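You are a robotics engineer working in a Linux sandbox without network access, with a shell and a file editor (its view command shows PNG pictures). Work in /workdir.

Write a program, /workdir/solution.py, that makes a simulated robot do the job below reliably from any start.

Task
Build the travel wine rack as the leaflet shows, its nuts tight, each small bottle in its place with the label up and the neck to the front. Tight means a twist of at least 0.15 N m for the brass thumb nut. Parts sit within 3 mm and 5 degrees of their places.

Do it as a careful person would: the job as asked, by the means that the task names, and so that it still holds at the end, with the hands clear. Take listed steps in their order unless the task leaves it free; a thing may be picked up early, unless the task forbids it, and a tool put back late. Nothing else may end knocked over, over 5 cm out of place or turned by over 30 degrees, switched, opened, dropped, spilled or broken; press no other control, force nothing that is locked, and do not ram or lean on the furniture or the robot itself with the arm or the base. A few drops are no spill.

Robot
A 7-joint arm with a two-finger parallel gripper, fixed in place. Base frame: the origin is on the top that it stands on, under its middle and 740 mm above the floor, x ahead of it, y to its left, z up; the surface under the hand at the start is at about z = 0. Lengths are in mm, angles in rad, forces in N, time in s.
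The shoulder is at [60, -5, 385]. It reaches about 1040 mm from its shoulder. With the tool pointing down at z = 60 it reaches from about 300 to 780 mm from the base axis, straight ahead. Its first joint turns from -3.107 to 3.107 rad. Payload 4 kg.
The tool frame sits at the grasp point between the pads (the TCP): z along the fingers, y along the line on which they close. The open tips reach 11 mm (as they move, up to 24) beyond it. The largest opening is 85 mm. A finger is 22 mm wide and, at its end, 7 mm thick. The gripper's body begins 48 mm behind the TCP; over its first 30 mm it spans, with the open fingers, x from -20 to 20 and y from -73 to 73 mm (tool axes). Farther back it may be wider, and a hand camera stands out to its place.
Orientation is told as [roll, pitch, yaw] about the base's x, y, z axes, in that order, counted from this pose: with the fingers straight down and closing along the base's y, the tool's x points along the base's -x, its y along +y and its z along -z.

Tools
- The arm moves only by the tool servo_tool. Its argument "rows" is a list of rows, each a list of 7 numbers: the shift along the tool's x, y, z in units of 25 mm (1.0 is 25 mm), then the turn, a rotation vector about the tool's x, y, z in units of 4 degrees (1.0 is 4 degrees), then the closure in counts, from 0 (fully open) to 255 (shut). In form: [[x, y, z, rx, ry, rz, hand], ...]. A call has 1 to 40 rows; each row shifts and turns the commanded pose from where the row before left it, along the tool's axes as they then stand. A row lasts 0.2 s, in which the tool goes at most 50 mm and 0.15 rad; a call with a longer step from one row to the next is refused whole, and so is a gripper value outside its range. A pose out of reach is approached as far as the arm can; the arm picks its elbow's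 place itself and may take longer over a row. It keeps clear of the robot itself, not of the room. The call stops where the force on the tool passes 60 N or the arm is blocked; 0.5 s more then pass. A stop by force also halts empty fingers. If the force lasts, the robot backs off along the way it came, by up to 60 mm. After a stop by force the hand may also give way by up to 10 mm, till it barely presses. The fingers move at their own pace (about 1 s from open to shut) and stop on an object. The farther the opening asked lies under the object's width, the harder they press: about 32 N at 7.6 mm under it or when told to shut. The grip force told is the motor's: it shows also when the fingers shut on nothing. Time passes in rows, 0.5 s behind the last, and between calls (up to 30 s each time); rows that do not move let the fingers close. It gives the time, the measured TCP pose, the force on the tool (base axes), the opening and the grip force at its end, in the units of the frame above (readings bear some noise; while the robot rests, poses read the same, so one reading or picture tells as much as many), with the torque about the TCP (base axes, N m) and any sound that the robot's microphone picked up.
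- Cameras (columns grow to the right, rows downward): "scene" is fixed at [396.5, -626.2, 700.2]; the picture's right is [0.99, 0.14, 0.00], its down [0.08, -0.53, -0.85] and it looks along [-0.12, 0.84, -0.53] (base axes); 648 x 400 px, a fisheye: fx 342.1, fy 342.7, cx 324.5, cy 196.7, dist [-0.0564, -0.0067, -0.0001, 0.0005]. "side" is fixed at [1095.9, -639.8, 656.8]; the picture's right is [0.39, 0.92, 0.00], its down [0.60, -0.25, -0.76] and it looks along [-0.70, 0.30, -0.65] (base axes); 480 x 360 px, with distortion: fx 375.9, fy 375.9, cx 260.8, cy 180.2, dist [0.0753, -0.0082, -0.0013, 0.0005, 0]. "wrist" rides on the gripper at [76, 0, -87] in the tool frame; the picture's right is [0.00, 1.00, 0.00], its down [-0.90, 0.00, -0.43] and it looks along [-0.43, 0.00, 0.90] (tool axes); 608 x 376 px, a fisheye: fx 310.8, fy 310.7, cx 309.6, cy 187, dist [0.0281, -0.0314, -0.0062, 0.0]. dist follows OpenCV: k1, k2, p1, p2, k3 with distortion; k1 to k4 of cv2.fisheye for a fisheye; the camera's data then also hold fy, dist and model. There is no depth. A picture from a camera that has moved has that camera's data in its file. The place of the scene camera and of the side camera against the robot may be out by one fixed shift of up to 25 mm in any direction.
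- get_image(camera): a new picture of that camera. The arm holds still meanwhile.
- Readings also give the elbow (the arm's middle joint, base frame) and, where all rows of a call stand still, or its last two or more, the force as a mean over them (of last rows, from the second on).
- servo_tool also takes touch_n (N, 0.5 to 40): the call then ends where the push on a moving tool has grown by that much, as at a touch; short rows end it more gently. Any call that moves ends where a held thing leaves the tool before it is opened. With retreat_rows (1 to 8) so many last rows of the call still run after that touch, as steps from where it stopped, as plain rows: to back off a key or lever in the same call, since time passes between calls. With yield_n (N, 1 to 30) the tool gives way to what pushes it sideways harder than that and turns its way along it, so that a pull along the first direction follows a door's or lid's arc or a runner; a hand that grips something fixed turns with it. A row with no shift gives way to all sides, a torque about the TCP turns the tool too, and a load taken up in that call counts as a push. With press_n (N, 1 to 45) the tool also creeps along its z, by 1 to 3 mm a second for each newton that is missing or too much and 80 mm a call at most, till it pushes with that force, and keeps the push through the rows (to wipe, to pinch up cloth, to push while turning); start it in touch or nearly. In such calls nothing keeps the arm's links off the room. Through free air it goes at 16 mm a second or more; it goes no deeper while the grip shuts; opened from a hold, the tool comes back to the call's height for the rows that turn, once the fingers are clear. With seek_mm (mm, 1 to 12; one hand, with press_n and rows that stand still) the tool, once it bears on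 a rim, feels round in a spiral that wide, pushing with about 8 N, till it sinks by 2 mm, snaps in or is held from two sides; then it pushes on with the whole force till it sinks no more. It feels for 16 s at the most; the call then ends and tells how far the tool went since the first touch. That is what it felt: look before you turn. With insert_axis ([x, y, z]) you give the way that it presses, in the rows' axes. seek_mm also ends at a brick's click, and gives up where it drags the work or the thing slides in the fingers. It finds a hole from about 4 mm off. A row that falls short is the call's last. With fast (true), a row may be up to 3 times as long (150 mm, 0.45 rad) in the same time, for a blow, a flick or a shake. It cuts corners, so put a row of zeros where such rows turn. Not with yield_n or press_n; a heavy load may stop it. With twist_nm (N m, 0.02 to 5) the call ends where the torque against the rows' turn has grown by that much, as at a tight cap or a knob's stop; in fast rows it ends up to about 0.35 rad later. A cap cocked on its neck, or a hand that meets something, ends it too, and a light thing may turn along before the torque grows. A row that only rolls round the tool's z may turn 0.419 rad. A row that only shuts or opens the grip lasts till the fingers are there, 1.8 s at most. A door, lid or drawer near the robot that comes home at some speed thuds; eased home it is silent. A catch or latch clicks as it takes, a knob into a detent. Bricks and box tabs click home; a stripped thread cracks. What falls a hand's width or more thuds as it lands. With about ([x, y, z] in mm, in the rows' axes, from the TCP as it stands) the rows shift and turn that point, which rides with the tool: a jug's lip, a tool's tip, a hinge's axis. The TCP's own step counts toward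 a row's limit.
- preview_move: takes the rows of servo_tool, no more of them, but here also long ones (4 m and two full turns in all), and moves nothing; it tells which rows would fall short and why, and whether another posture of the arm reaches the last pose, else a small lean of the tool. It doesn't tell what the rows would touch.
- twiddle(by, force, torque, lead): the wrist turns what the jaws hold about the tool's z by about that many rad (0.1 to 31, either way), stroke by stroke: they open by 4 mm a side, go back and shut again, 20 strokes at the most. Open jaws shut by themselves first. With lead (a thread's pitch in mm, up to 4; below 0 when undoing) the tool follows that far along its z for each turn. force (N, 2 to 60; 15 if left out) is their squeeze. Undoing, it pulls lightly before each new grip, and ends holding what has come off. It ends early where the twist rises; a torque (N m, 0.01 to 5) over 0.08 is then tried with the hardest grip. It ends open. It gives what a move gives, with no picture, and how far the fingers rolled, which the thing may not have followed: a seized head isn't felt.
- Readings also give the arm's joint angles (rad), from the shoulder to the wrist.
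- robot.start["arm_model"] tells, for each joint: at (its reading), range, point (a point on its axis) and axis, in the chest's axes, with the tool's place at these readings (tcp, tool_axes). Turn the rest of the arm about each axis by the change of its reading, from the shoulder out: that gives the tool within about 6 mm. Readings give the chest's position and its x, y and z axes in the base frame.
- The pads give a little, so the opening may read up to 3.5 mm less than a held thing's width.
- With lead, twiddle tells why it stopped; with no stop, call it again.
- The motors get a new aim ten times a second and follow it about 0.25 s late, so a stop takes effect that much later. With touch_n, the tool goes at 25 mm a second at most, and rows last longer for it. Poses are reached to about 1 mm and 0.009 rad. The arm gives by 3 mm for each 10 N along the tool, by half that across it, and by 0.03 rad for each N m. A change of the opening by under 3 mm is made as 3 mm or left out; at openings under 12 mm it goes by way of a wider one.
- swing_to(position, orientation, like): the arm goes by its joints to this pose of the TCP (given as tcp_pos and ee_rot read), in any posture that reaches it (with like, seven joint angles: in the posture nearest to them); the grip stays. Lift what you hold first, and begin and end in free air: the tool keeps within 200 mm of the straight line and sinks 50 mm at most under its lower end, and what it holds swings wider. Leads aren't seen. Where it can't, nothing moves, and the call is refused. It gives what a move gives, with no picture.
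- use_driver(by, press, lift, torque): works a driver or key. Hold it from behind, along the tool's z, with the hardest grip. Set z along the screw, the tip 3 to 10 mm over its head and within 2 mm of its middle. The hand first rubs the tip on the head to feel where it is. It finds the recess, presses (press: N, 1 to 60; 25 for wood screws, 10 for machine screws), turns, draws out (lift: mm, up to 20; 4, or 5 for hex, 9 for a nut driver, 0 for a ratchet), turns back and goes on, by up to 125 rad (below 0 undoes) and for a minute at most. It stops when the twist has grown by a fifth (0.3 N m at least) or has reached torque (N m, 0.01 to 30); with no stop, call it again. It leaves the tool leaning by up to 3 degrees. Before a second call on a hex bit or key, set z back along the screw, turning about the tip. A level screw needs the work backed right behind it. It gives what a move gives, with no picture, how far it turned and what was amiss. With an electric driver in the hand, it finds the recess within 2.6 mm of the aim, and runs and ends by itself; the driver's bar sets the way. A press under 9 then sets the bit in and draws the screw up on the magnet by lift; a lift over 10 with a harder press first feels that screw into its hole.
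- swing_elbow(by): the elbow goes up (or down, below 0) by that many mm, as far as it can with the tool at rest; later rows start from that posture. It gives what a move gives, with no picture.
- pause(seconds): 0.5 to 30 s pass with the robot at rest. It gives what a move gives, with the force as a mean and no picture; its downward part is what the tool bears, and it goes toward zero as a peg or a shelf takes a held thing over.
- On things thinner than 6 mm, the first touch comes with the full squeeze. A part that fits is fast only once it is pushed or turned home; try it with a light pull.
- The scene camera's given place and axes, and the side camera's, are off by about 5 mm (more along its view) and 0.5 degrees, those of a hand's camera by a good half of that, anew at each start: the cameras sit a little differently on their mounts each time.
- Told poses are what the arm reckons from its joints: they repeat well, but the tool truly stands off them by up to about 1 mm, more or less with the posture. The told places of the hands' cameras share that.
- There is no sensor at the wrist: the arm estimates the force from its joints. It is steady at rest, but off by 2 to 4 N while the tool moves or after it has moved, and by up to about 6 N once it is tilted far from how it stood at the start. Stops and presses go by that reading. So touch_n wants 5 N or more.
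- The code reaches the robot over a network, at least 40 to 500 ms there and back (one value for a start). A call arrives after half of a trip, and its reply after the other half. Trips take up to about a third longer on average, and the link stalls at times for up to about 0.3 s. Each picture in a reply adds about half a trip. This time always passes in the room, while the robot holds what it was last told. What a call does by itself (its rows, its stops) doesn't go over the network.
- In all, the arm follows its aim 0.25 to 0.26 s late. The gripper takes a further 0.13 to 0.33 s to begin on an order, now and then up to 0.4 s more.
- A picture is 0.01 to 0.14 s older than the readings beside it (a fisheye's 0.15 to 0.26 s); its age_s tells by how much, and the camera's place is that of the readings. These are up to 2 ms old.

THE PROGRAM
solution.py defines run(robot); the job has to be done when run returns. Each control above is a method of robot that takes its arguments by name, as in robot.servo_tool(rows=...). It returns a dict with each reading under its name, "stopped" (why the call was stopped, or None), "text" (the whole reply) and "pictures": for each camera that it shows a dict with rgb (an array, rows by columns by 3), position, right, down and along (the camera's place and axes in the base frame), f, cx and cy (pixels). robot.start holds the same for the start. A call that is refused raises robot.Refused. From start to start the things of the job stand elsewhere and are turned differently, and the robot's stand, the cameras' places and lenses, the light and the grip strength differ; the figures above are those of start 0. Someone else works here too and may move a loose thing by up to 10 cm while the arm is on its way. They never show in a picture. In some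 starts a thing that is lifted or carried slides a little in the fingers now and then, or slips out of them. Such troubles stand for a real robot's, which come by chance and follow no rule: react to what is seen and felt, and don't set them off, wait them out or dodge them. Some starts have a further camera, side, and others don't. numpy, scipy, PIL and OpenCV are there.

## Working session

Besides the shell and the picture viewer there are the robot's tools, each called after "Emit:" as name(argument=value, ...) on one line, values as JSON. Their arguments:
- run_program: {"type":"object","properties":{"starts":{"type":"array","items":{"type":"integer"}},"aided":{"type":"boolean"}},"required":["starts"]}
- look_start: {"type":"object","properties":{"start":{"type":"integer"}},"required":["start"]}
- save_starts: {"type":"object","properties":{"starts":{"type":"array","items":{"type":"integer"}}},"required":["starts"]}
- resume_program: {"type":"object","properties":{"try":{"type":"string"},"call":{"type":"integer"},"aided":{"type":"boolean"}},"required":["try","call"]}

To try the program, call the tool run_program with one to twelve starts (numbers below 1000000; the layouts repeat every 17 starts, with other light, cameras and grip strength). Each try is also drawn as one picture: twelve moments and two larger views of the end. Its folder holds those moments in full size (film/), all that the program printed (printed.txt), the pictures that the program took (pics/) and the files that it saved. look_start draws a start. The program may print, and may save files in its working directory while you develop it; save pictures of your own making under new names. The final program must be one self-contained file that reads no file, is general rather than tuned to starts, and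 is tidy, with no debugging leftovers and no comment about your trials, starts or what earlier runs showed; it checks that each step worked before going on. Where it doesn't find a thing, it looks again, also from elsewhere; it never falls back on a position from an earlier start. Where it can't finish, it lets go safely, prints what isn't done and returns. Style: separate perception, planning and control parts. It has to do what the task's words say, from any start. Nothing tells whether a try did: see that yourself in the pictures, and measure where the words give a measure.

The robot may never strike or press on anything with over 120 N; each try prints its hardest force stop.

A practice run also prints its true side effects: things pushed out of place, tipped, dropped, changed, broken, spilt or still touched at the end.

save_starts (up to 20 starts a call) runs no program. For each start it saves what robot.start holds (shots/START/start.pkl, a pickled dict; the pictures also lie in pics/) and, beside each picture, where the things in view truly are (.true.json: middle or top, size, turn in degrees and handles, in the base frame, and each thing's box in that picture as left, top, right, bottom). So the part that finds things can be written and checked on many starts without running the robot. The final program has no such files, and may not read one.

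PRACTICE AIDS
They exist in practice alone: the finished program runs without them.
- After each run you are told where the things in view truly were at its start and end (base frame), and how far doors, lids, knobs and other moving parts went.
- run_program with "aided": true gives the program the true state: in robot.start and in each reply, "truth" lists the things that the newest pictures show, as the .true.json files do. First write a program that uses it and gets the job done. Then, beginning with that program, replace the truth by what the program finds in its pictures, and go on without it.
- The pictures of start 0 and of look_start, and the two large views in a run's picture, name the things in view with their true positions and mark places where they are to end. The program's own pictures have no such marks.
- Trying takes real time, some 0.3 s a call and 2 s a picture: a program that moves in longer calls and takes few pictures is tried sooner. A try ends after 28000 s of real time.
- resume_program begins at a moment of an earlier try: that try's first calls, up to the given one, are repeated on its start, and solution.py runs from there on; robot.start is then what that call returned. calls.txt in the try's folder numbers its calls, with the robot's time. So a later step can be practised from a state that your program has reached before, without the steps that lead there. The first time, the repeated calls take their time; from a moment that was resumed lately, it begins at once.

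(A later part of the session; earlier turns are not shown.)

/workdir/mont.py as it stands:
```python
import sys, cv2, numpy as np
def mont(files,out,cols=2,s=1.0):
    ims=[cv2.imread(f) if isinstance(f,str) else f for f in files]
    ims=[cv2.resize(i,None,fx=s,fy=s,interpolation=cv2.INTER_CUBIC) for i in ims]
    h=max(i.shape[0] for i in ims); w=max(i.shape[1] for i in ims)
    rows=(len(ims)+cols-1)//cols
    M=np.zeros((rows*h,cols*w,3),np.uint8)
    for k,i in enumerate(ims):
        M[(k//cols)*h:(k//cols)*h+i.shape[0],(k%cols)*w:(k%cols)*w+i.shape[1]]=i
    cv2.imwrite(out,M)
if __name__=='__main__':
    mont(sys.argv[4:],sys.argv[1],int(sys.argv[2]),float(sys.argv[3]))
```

```bash
cd /workdir; ls -R runs; python3 mont.py v/a.png 2 1.5 runs/002_start1/pics/000_*.png; python3 mont.py v/b.png 3 1 shots/{9,10,11,12,13,14,15,16}/pics/000_scene.png;python3 mont.py v/c.png 4 1 shots/{0,1,2,3,4,5,6,7,8,9,10,11,12,13,14,15}/pics/000_side.png
```

```text
runs:
002_start1

runs/002_start1:
pics

runs/002_start1/pics:
000_scene.json
000_scene.png
000_side.json
000_side.png
000_wrist.json
000_wrist.png
```

View /workdir/v/a.png

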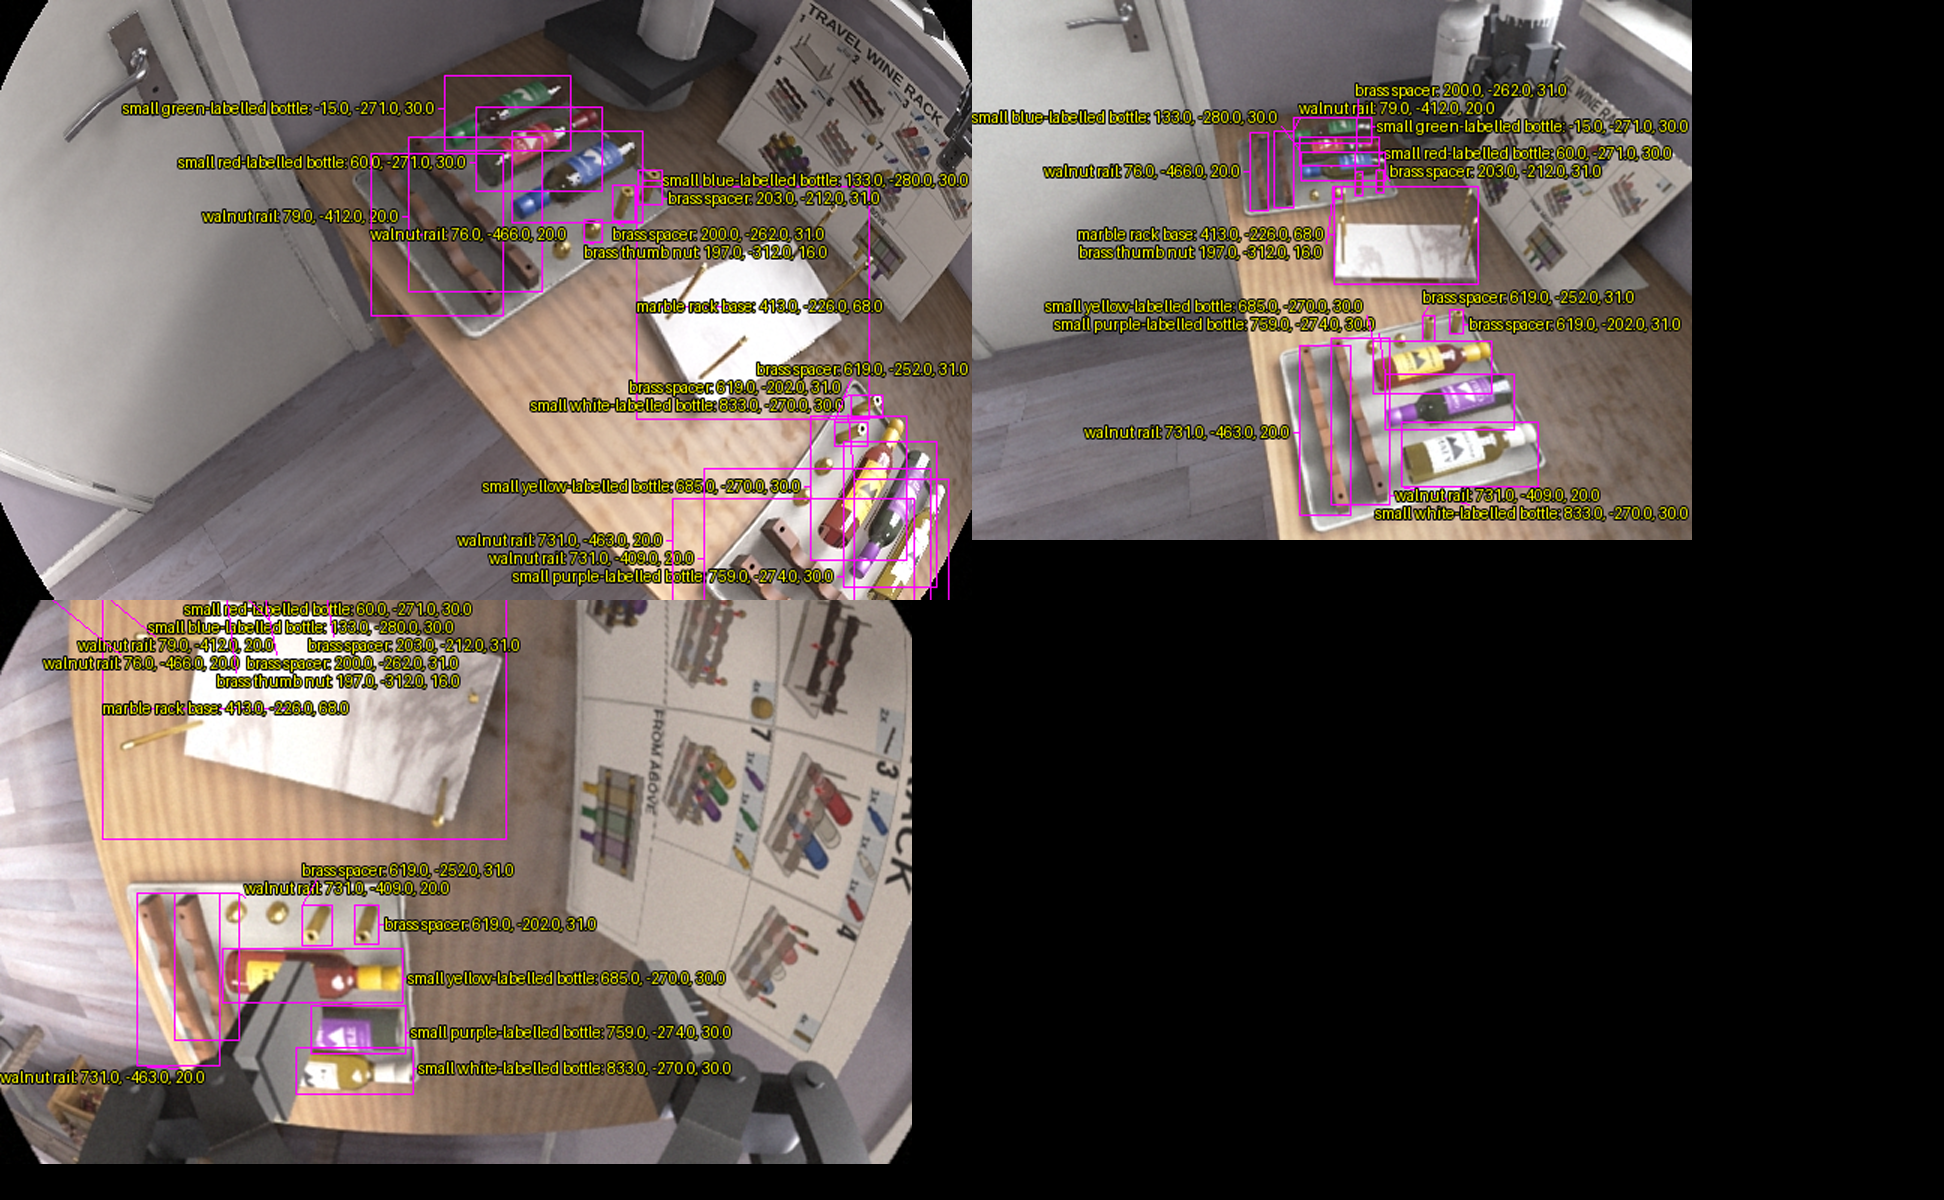

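View /workdir/v/c.png

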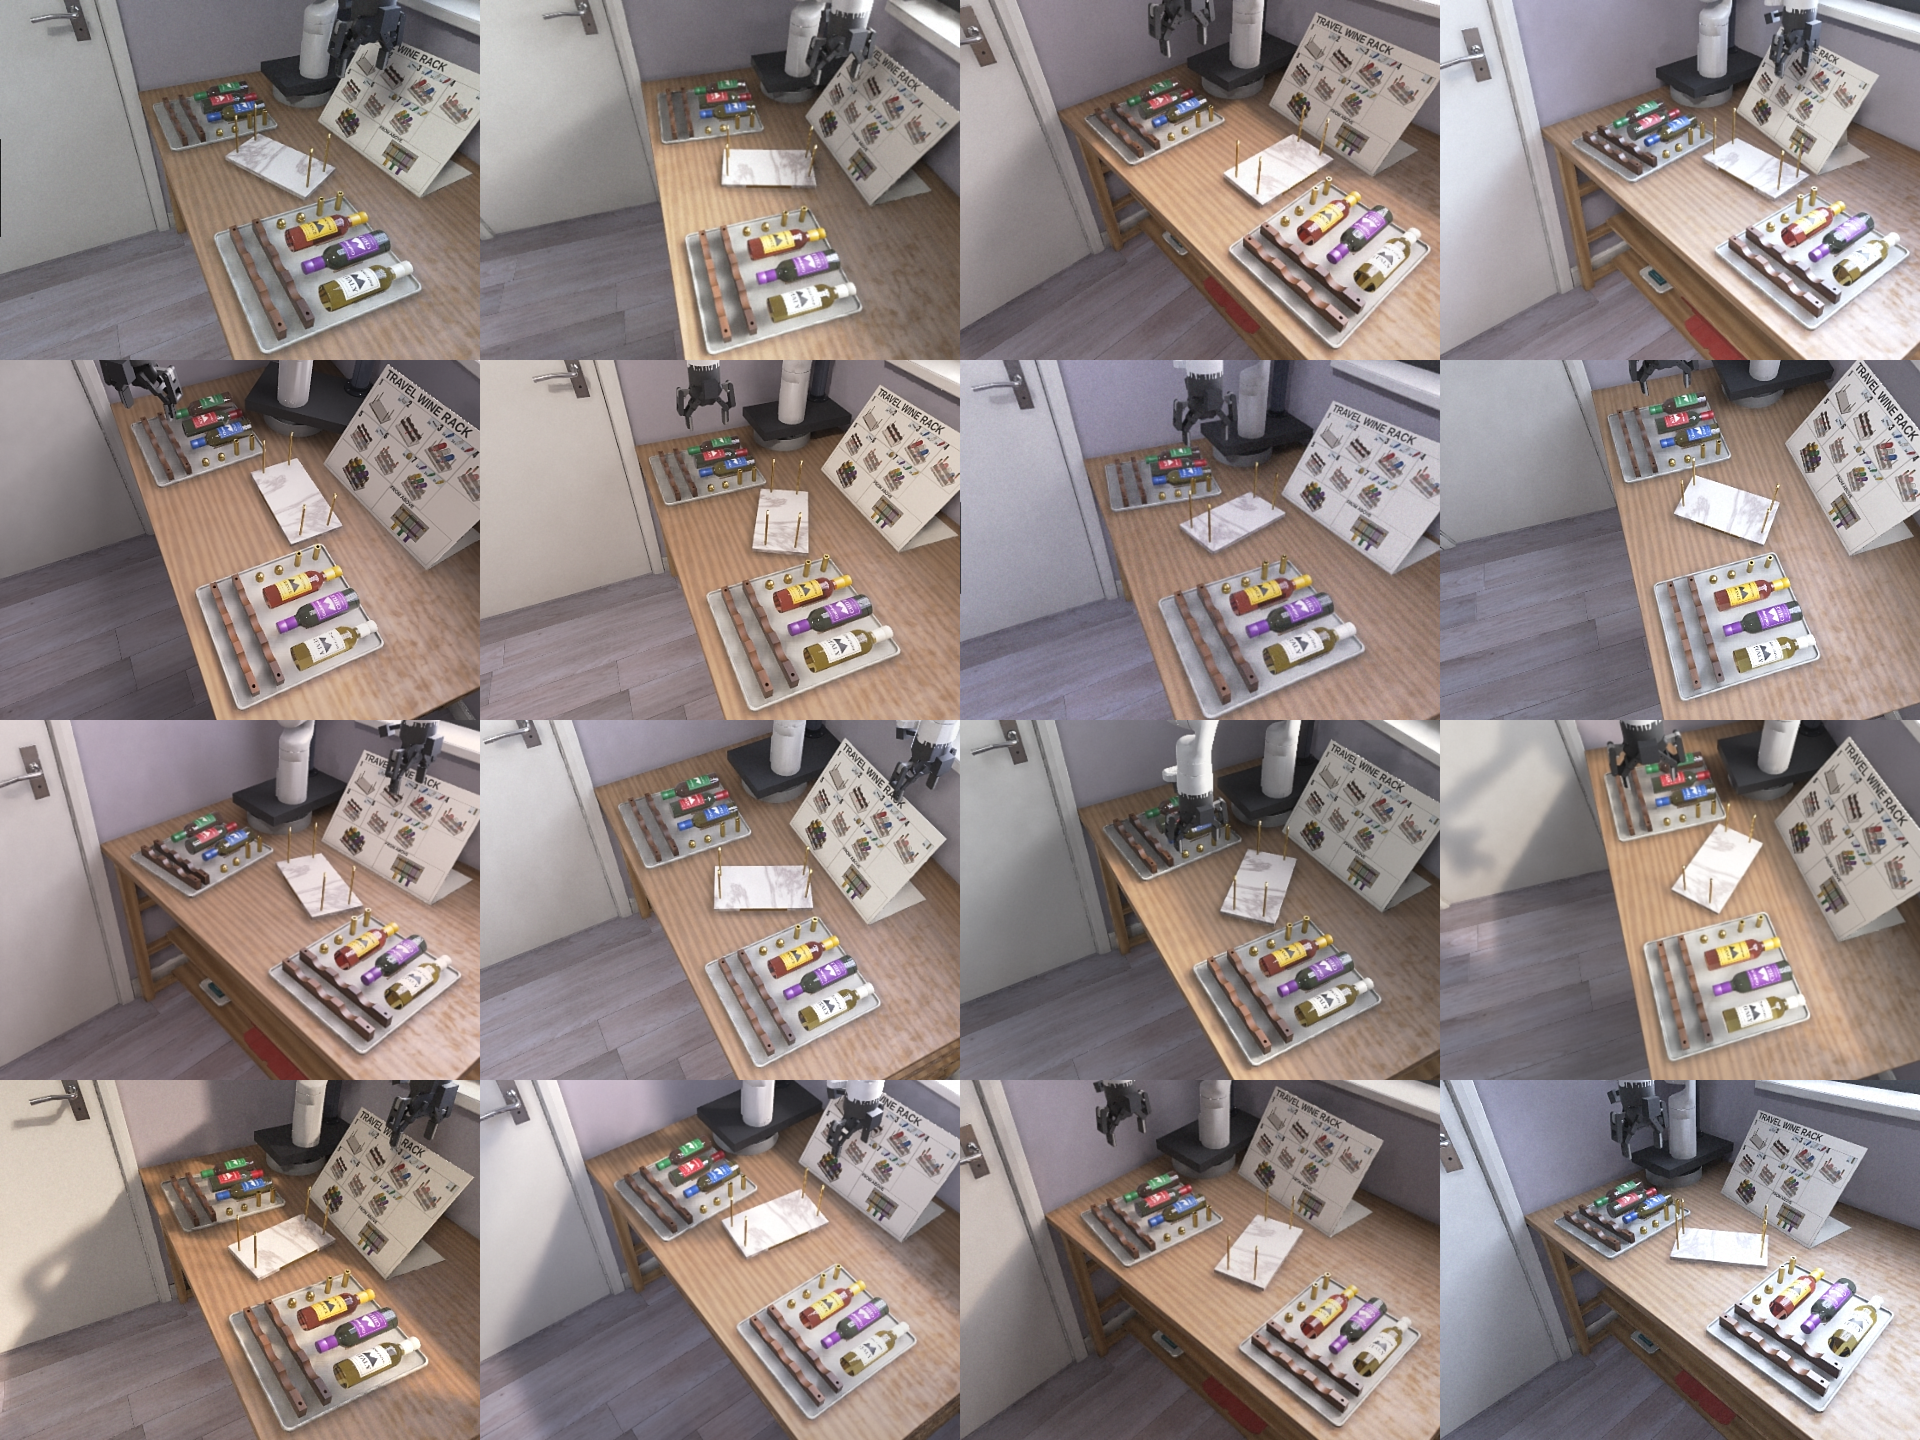

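```bash
cd /workdir; mkdir -p dev; cat > dev/lib0.py <<'E'
import numpy as np, cv2, pickle, json
from scipy.spatial.transform import Rotation as Rot
R0=np.diag([-1.,1.,-1.])
def rpy2R(r): return Rot.from_euler('xyz',r).as_matrix()@R0
def R2rpy(R): return Rot.from_matrix(R@R0).as_euler('xyz')
def down(yaw,pitch=0.0):
    return Rot.from_euler('z',yaw).as_matrix()@Rot.from_euler('y',pitch).as_matrix()@R0
class Arm:
    def __init__(s,robot):
        s.r=robot; s.last=robot.start; s.hand=0
    @property
    def p(s): return np.array(s.last['tcp_pos'],float)
    @property
    def R(s): return rpy2R(s.last['ee_rot'])
    def rows(s,p,R,step=45.,ang=0.14,p0=None,R0_=None):
        p0=s.p if p0 is None else p0; Ra=s.R if R0_ is None else R0_
        rv=Rot.from_matrix(Ra.T@R).as_rotvec(); d=np.array(p,float)-p0
        n=max(1,int(np.ceil(max(np.linalg.norm(d)/step,np.linalg.norm(rv)/ang))))
        out=[]
        for i in range(n):
            Ri=Ra@Rot.from_rotvec(rv*i/n).as_matrix()
            out.append([float(v) for v in list(Ri.T@d/n/25.)+list(rv/n/np.radians(4))]+[s.hand])
        return out
    def go(s,p,R=None,step=45.,**kw):
        R=s.R if R is None else R
        rows=s.rows(p,R,step)
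        for i in range(0,len(rows),40):
            s.last=s.r.servo_tool(rows=rows[i:i+40],**kw)
            if s.last['stopped']: print('stopped',s.last['stopped']); break
        return s.last
    def grip(s,h,n=1):
        s.hand=h
        s.last=s.r.servo_tool(rows=[[0,0,0,0,0,0,h]]*n); return s.last
    def pic(s,c='wrist'):
        r=s.r.get_image(camera=c); return r
E
cat > dev/e1.py <<'E'
def run(robot):
    import os,time
    print(os.getcwd(), os.listdir('.'), os.path.exists('/workdir/dev'))
    a=Arm(robot)
    print(robot.start.get('truth'))
    r=a.go([370,-280,380],down(np.pi/2)); print(r['text']); print(r.keys(), r['pictures'].keys())
    r=a.pic(); print(r['text'], r.keys())
    for p,pitch in (([370,-180,300],-0.7),([300,-130,250],-0.7),([450,-130,250],-0.7),([450,-140,200],-0.6),([300,-140,200],-0.6)):
        r=a.go(p,down(np.pi/2,pitch)); print(r['text'])
        r=a.pic()
    r=a.go([358,-259,300],down(np.pi/2));a.pic()
    r=a.go([358,-259,200],down(np.pi/2));a.pic()
    r=a.go([358,-259,200],down(0));a.pic()
    r=a.go([358,-259,200],down(-np.pi/2));a.pic()
    r=a.go([100,-350,250],down(-np.pi/2));a.pic()
    r=a.go([100,-400,120],down(-np.pi/2));a.pic()
    r=a.go([150,-330,100],down(-np.pi/2));a.pic()
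    r=a.go([150,-330,100],down(0));a.pic()
    r=a.go([40,-450,120],down(0));a.pic();print(r['text'])
E
cat dev/lib0.py dev/e1.py > solution.py
```

```text
(no output)
```

Emit:
run_program(starts=[0], aided=true)

```text
start 0: the program ran to its end; ended at 32 s after 30 calls; force stops 0; side effects: none; picture: runs/003_start0/film.png
truly, at the start (base frame, mm): marble rack base middle [358.0, -259.0, 68.0], turned -151.0 degrees; small green-labelled bottle middle [-63.0, -290.0, 30.0], turned -179.0 degrees; small red-labelled bottle middle [11.0, -285.0, 30.0], turned 1.0 degrees; small blue-labelled bottle middle [85.0, -288.0, 30.0], turned -179.0 degrees; walnut rail middle [41.0, -424.0, 20.0], turned 1.0 degrees; brass spacer middle [151.0, -216.0, 31.0], turned 1.0 degrees; walnut rail middle [41.0, -478.0, 20.0], turned 1.0 degrees; brass spacer middle [151.0, -266.0, 31.0], turned 1.0 degrees; small white-labelled bottle middle [783.0, -270.0, 30.0], turned 0.0 degrees; small purple-labelled bottle middle [709.0, -274.0, 30.0], turned 180.0 degrees; small yellow-labelled bottle middle [635.0, -270.0, 30.0], turned 0.0 degrees; walnut rail middle [681.0, -409.0, 20.0], turned 0.0 degrees; brass spacer middle [569.0, -202.0, 31.0], turned 0.0 degrees; walnut rail middle [681.0, -463.0, 20.0], turned 0.0 degrees; brass spacer middle [569.0, -252.0, 31.0], turned 0.0 degrees; brass thumb nut middle [152.0, -316.0, 16.0], turned 1.0 degrees
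truly, at the end (base frame, mm): marble rack base middle [358.0, -259.0, 68.0], turned -151.0 degrees; small green-labelled bottle middle [-63.0, -290.0, 30.0], turned -179.0 degrees; small red-labelled bottle middle [11.0, -285.0, 30.0], turned 1.0 degrees; small blue-labelled bottle middle [85.0, -288.0, 30.0], turned -179.0 degrees; walnut rail middle [41.0, -424.0, 20.0], turned 1.0 degrees; brass spacer middle [151.0, -216.0, 31.0], turned 1.0 degrees; walnut rail middle [41.0, -478.0, 20.0], turned 1.0 degrees; brass spacer middle [151.0, -266.0, 31.0], turned 1.0 degrees; small white-labelled bottle middle [783.0, -270.0, 30.0], turned 0.0 degrees; small purple-labelled bottle middle [709.0, -274.0, 30.0], turned 180.0 degrees; small yellow-labelled bottle middle [635.0, -270.0, 30.0], turned 0.0 degrees; walnut rail middle [681.0, -409.0, 20.0], turned 0.0 degrees; brass spacer middle [569.0, -202.0, 31.0], turned 0.0 degrees; walnut rail middle [681.0, -463.0, 20.0], turned 0.0 degrees; brass spacer middle [569.0, -252.0, 31.0], turned 0.0 degrees; brass thumb nut middle [152.0, -316.0, 16.0], turned 1.0 degrees
1.571]
contact_force: [-0.2, 0.0, -1.9]
wrist_torque: [0.3, -0.13, 0.1]
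gripper_width: 85.3
grip_force: 0.1
joint angles: [-0.681, 0.618, 0.326, 1.634, -0.543, 1.566, -0.379]
elbow: [246.9, -159.1, 726.9]
joints allow a turn about the tool's z of: [3.142, -5.236]
chest position: [-0.0, -0.0, 384.9]
chest axes: [[1.0, 0.0, 0.0], [0.0, 1.0, 0.0], [0.0, 0.0, 1.0]]
t: 6.0
tcp_pos: [299.3, -129.1, 250.5]
ee_rot: [0.009, -0.7, 1.565]
contact_force: [1.0, -1.2, -2.3]
wrist_torque: [0.56, 0.18, 0.19]
gripper_width: 85.3
grip_force: 0.1
joint angles: [-0.703, 0.569, 0.335, 1.965, -0.517, 1.33, -0.218]
elbow: [231.0, -152.0, 738.0]
joints allow a turn about the tool's z of: [3.491, -5.411]
chest position: [-0.0, -0.0, 384.9]
chest axes: [[1.0, 0.0, 0.0], [0.0, 1.0, 0.0], [0.0, 0.0, 1.0]]
t: 7.5
tcp_pos: [450.7, -129.8, 249.6]
ee_rot: [0.004, -0.7, 1.573]
contact_force: [-0.8, 0.0, -2.6]
wrist_torque: [0.23, -0.06, 0.09]
gripper_width: 85.3
grip_force: 0.1
joint angles: [-0.541, 0.735, 0.262, 1.592, -0.649, 1.442, -0.49]
elbow: [300.1, -151.1, 696.0]
joints allow a turn about the tool's z of: [2.967, -5.236]
chest position: [-0.0, -0.0, 384.9]
chest axes: [[1.0, 0.0, 0.0], [0.0, 1.0, 0.0], [0.0, 0.0, 1.0]]
t: 8.5
tcp_pos: [449.7, -140.7, 200.6]
ee_rot: [-0.011, -0.602, 1.576]
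contact_force: [1.4, 0.2, -1.8]
wrist_torque: [0.14, 0.13, 0.26]
gripper_width: 85.3
grip_force: 0.0
joint angles: [-0.517, 0.768, 0.274, 1.66, -0.653, 1.271, -0.442]
elbow: [313.0, -149.9, 686.0]
joints allow a turn about the tool's z of: [2.967, -5.061]
chest position: [-0.0, -0.0, 384.9]
chest axes: [[1.0, 0.0, 0.0], [0.0, 1.0, 0.0], [0.0, 0.0, 1.0]]
t: 10.7
tcp_pos: [301.5, -139.7, 200.5]
ee_rot: [0.005, -0.599, 1.565]
contact_force: [-0.1, -0.2, -2.1]
wrist_torque: [0.41, 0.02, 0.02]
gripper_width: 85.3
grip_force: 0.0
joint angles: [-0.679, 0.625, 0.335, 2.023, -0.553, 1.138, -0.173]
elbow: [249.0, -160.0, 725.0]
joints allow a turn about the tool's z of: [3.665, -5.236]
chest position: [-0.0, -0.0, 384.9]
chest axes: [[1.0, 0.0, 0.0], [0.0, 1.0, 0.0], [0.0, 0.0, 1.0]]
t: 32.0
tcp_pos: [40.9, -449.8, 120.4]
ee_rot: [0.004, -0.002, -0.004]
contact_force: [0.9, 0.4, -1.0]
wrist_torque: [0.07, 0.07, 0.14]
gripper_width: 85.3
grip_force: 0.0
joint angles: [-1.115, 0.867, 0.787, 1.861, -0.857, 0.799, -0.775]
elbow: [195.8, -294.0, 653.0]
joints allow a turn about the tool's z of: [2.618, -5.585]
chest position: [-0.0, -0.0, 384.9]
chest axes: [[1.0, 0.0, 0.0], [0.0, 1.0, 0.0], [0.0, 0.0, 1.0]]
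```

```bash
cd /workdir; ls -R runs/003_start0; head -c 3500 runs/003_start0/printed.txt | cut -c1-600; cat runs/003_start0/calls.txt | cut -c1-200| head; python3 mont.py v/a.png 2 1.6 $(ls runs/003_start0/pics/*wrist.png | head -7 | tail -6)
```

```text
runs/003_start0:
calls.txt
film
film.png
pics
printed.txt
solution.py

runs/003_start0/film:
00_0s.png
01_6s.png
02_6s.png
03_12s.png
04_12s.png
05_21s.png
06_21s.png
07_26s.png
08_26s.png
09_32s.png
10_32s.png
11_32s.png

runs/003_start0/pics:
000_scene.json
000_scene.png
000_side.json
000_side.png
000_wrist.json
000_wrist.png
002_wrist.json
002_wrist.png
004_wrist.json
004_wrist.png
007_wrist.json
007_wrist.png
009_wrist.json
009_wrist.png
011_wrist.json
011_wrist.png
013_wrist.json
013_wrist.png
016_wrist.json
016_wrist.png
018_wrist.json
018_wrist.png
020_wrist.json
020_wrist.png
023_wrist.json
023_wrist.png
025_wrist.json
025_wrist.png
027_wrist.json
027_wrist.png
030_wrist.json
030_wrist.png
032_wrist.json
032_wrist.png
035_wrist.json
035_wrist.png
/workdir/runs/003_start0 ['.link', 'solution.py', 'printed.txt', 'pics'] True
[{'name': 'marble rack base', 'centre': [358.0, -259.0, 68.0], 'size': [270.0, 151.0, 136.0], 'yaw': -151.0, 'tilt': 0, 'foot_top_z': [0.0, 136.0]}, {'name': 'small green-labelled bottle', 'centre': [-63.0, -290.0, 30.0], 'size': [49.0, 49.0, 190.0], 'yaw': -179.0, 'tilt': 90, 'foot_top_z': [5.0, 54.0]}, {'name': 'small red-labelled bottle', 'centre': [11.0, -285.0, 30.0], 'size': [49.0, 49.0, 190.0], 'yaw': 1.0, 'tilt': 90, 'foot_top_z': [5.0, 54.0]}, {'name': 'small blue-labelled bottle', 'centre': [85.0, -288.0, 30.0], 'size': [49.0, 49.0, 190.0], 'yaw': -179.0, 'tilt': 90, 'foot_top_z': [5
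t: 3.0
tcp_pos: [370.0, -280.5, 380.3]
ee_rot: [0.002, -0.003, 1.576]
contact_force: [1.0, -0.8, -0.4]
wrist_torque: [0.35, 0.29, 0.2]
gripper_width: 85.3
grip_force: 0.1
joint angles: [-0.403, 0.3, 0.454, 1.609, -0.138, 1.267, -0.686]
elbow: [174.2, -55.1, 786.0]
joints allow a turn about the tool's z of: [3.316, -4.014]
chest position: [-0.0, -0.0, 384.9]
chest axes: [[1.0, 0.0, 0.0], [0.0, 1.0, 0.0], [0.0, 0.0, 1.0]]
dict_keys(['stopped', 'text', 't', 'tcp_pos', 'ee_rot', 'contact_force', 'wrist_torque', 'gripper_width', 'grip_force', 'joint angles', 'elbow', "joints allow a turn about the tool's z of", 'chest position', 'chest axes', 'truth', 'pictures']) dict_keys([])
taken dict_keys(['stopped', 'text', 'taken', 'truth', 'pictures'])
t: 4.6
tcp_pos: [371.2, -179.9, 299.7]
ee_rot: [-0.007, -0.697, 1.571]
contact_force: [-0.2, 0.0, -1.9]
wrist_torque: [0.3, -0.13, 0.1]
gripper_width: 85.3
grip_force: 0.1
joint angles: [-0.681, 0.618, 0.326, 1.634, -0.543, 1.566, -0.379]
elbow: [246.9, -159.1, 726.9]
joints allow a turn about the tool's z of: [3.142, -5.236]
chest position: [-0.0, -0.0, 384.
1 3.0 s servo_tool
2 3.0 s get_image
3 4.6 s servo_tool
4 4.7 s get_image
5 6.0 s servo_tool
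6 6.1 s get_image
7 7.5 s servo_tool
8 7.5 s get_image
9 8.5 s servo_tool
10 8.6 s get_image
```

View /workdir/v/a.png

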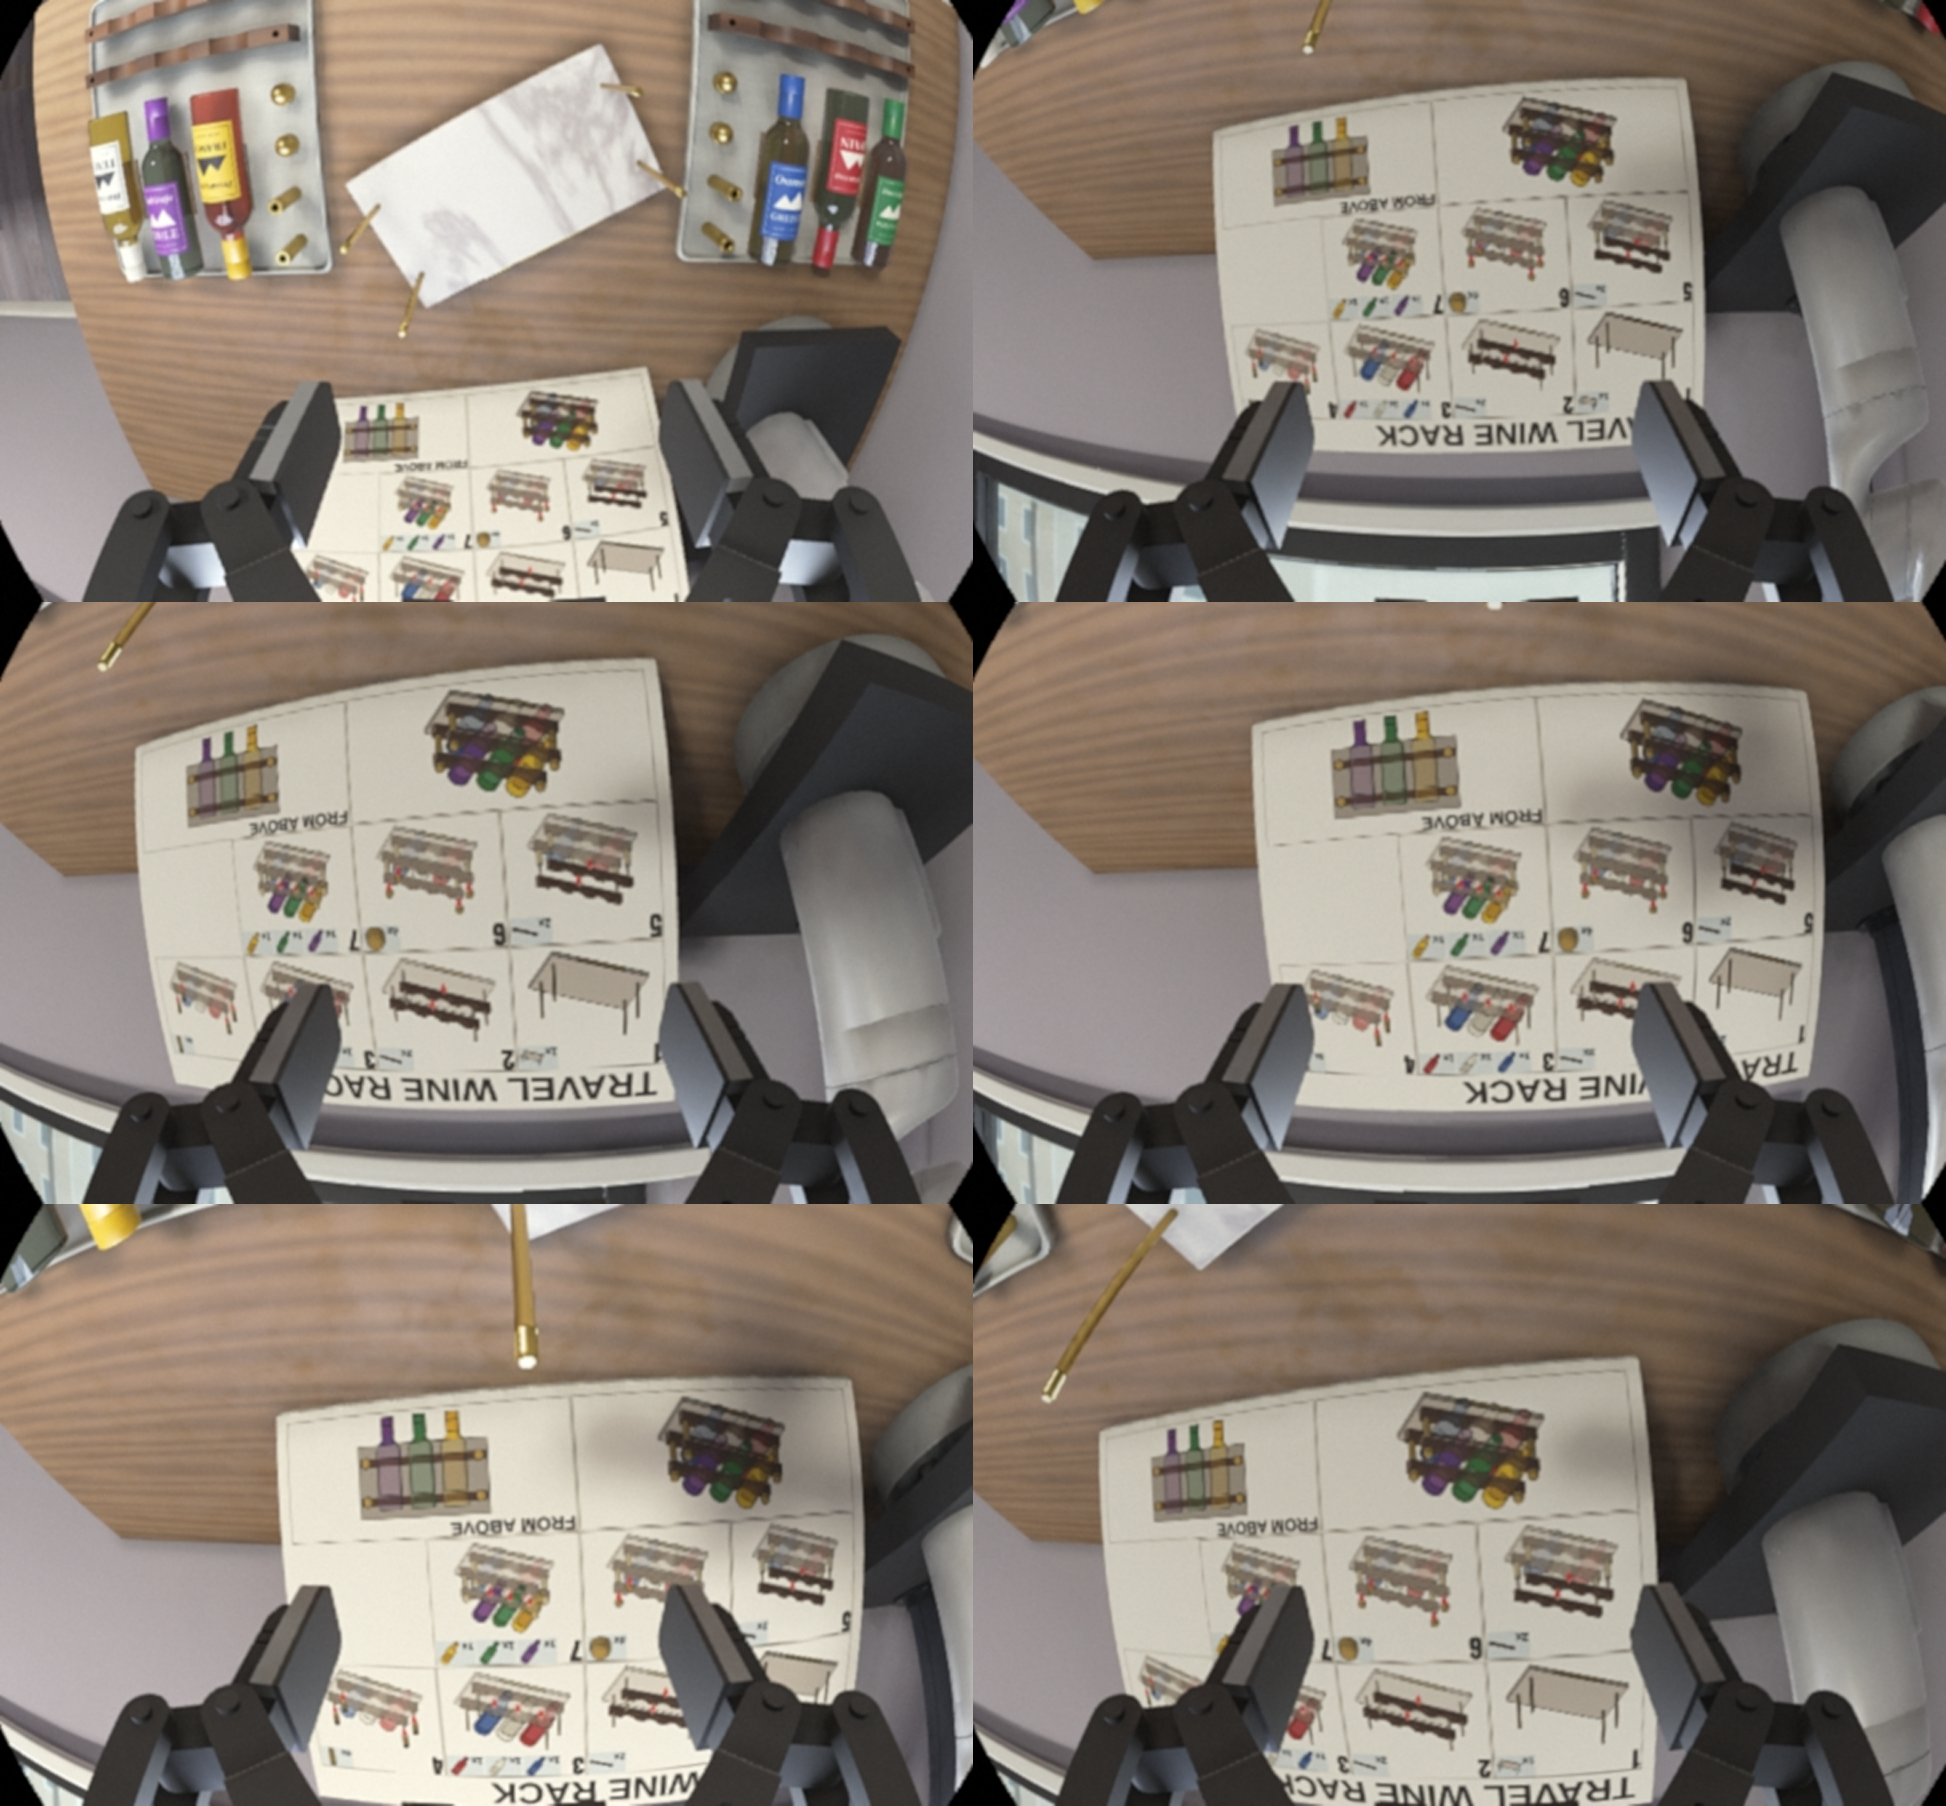

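```bash
cd /workdir; python3 mont.py v/a.png 2 1.6 $(ls runs/003_start0/pics/*wrist.png | tail -9 | head -4); python3 mont.py v/b.png 2 1.6 $(ls runs/003_start0/pics/*wrist.png | tail -5)
```

```text
(no output)
```

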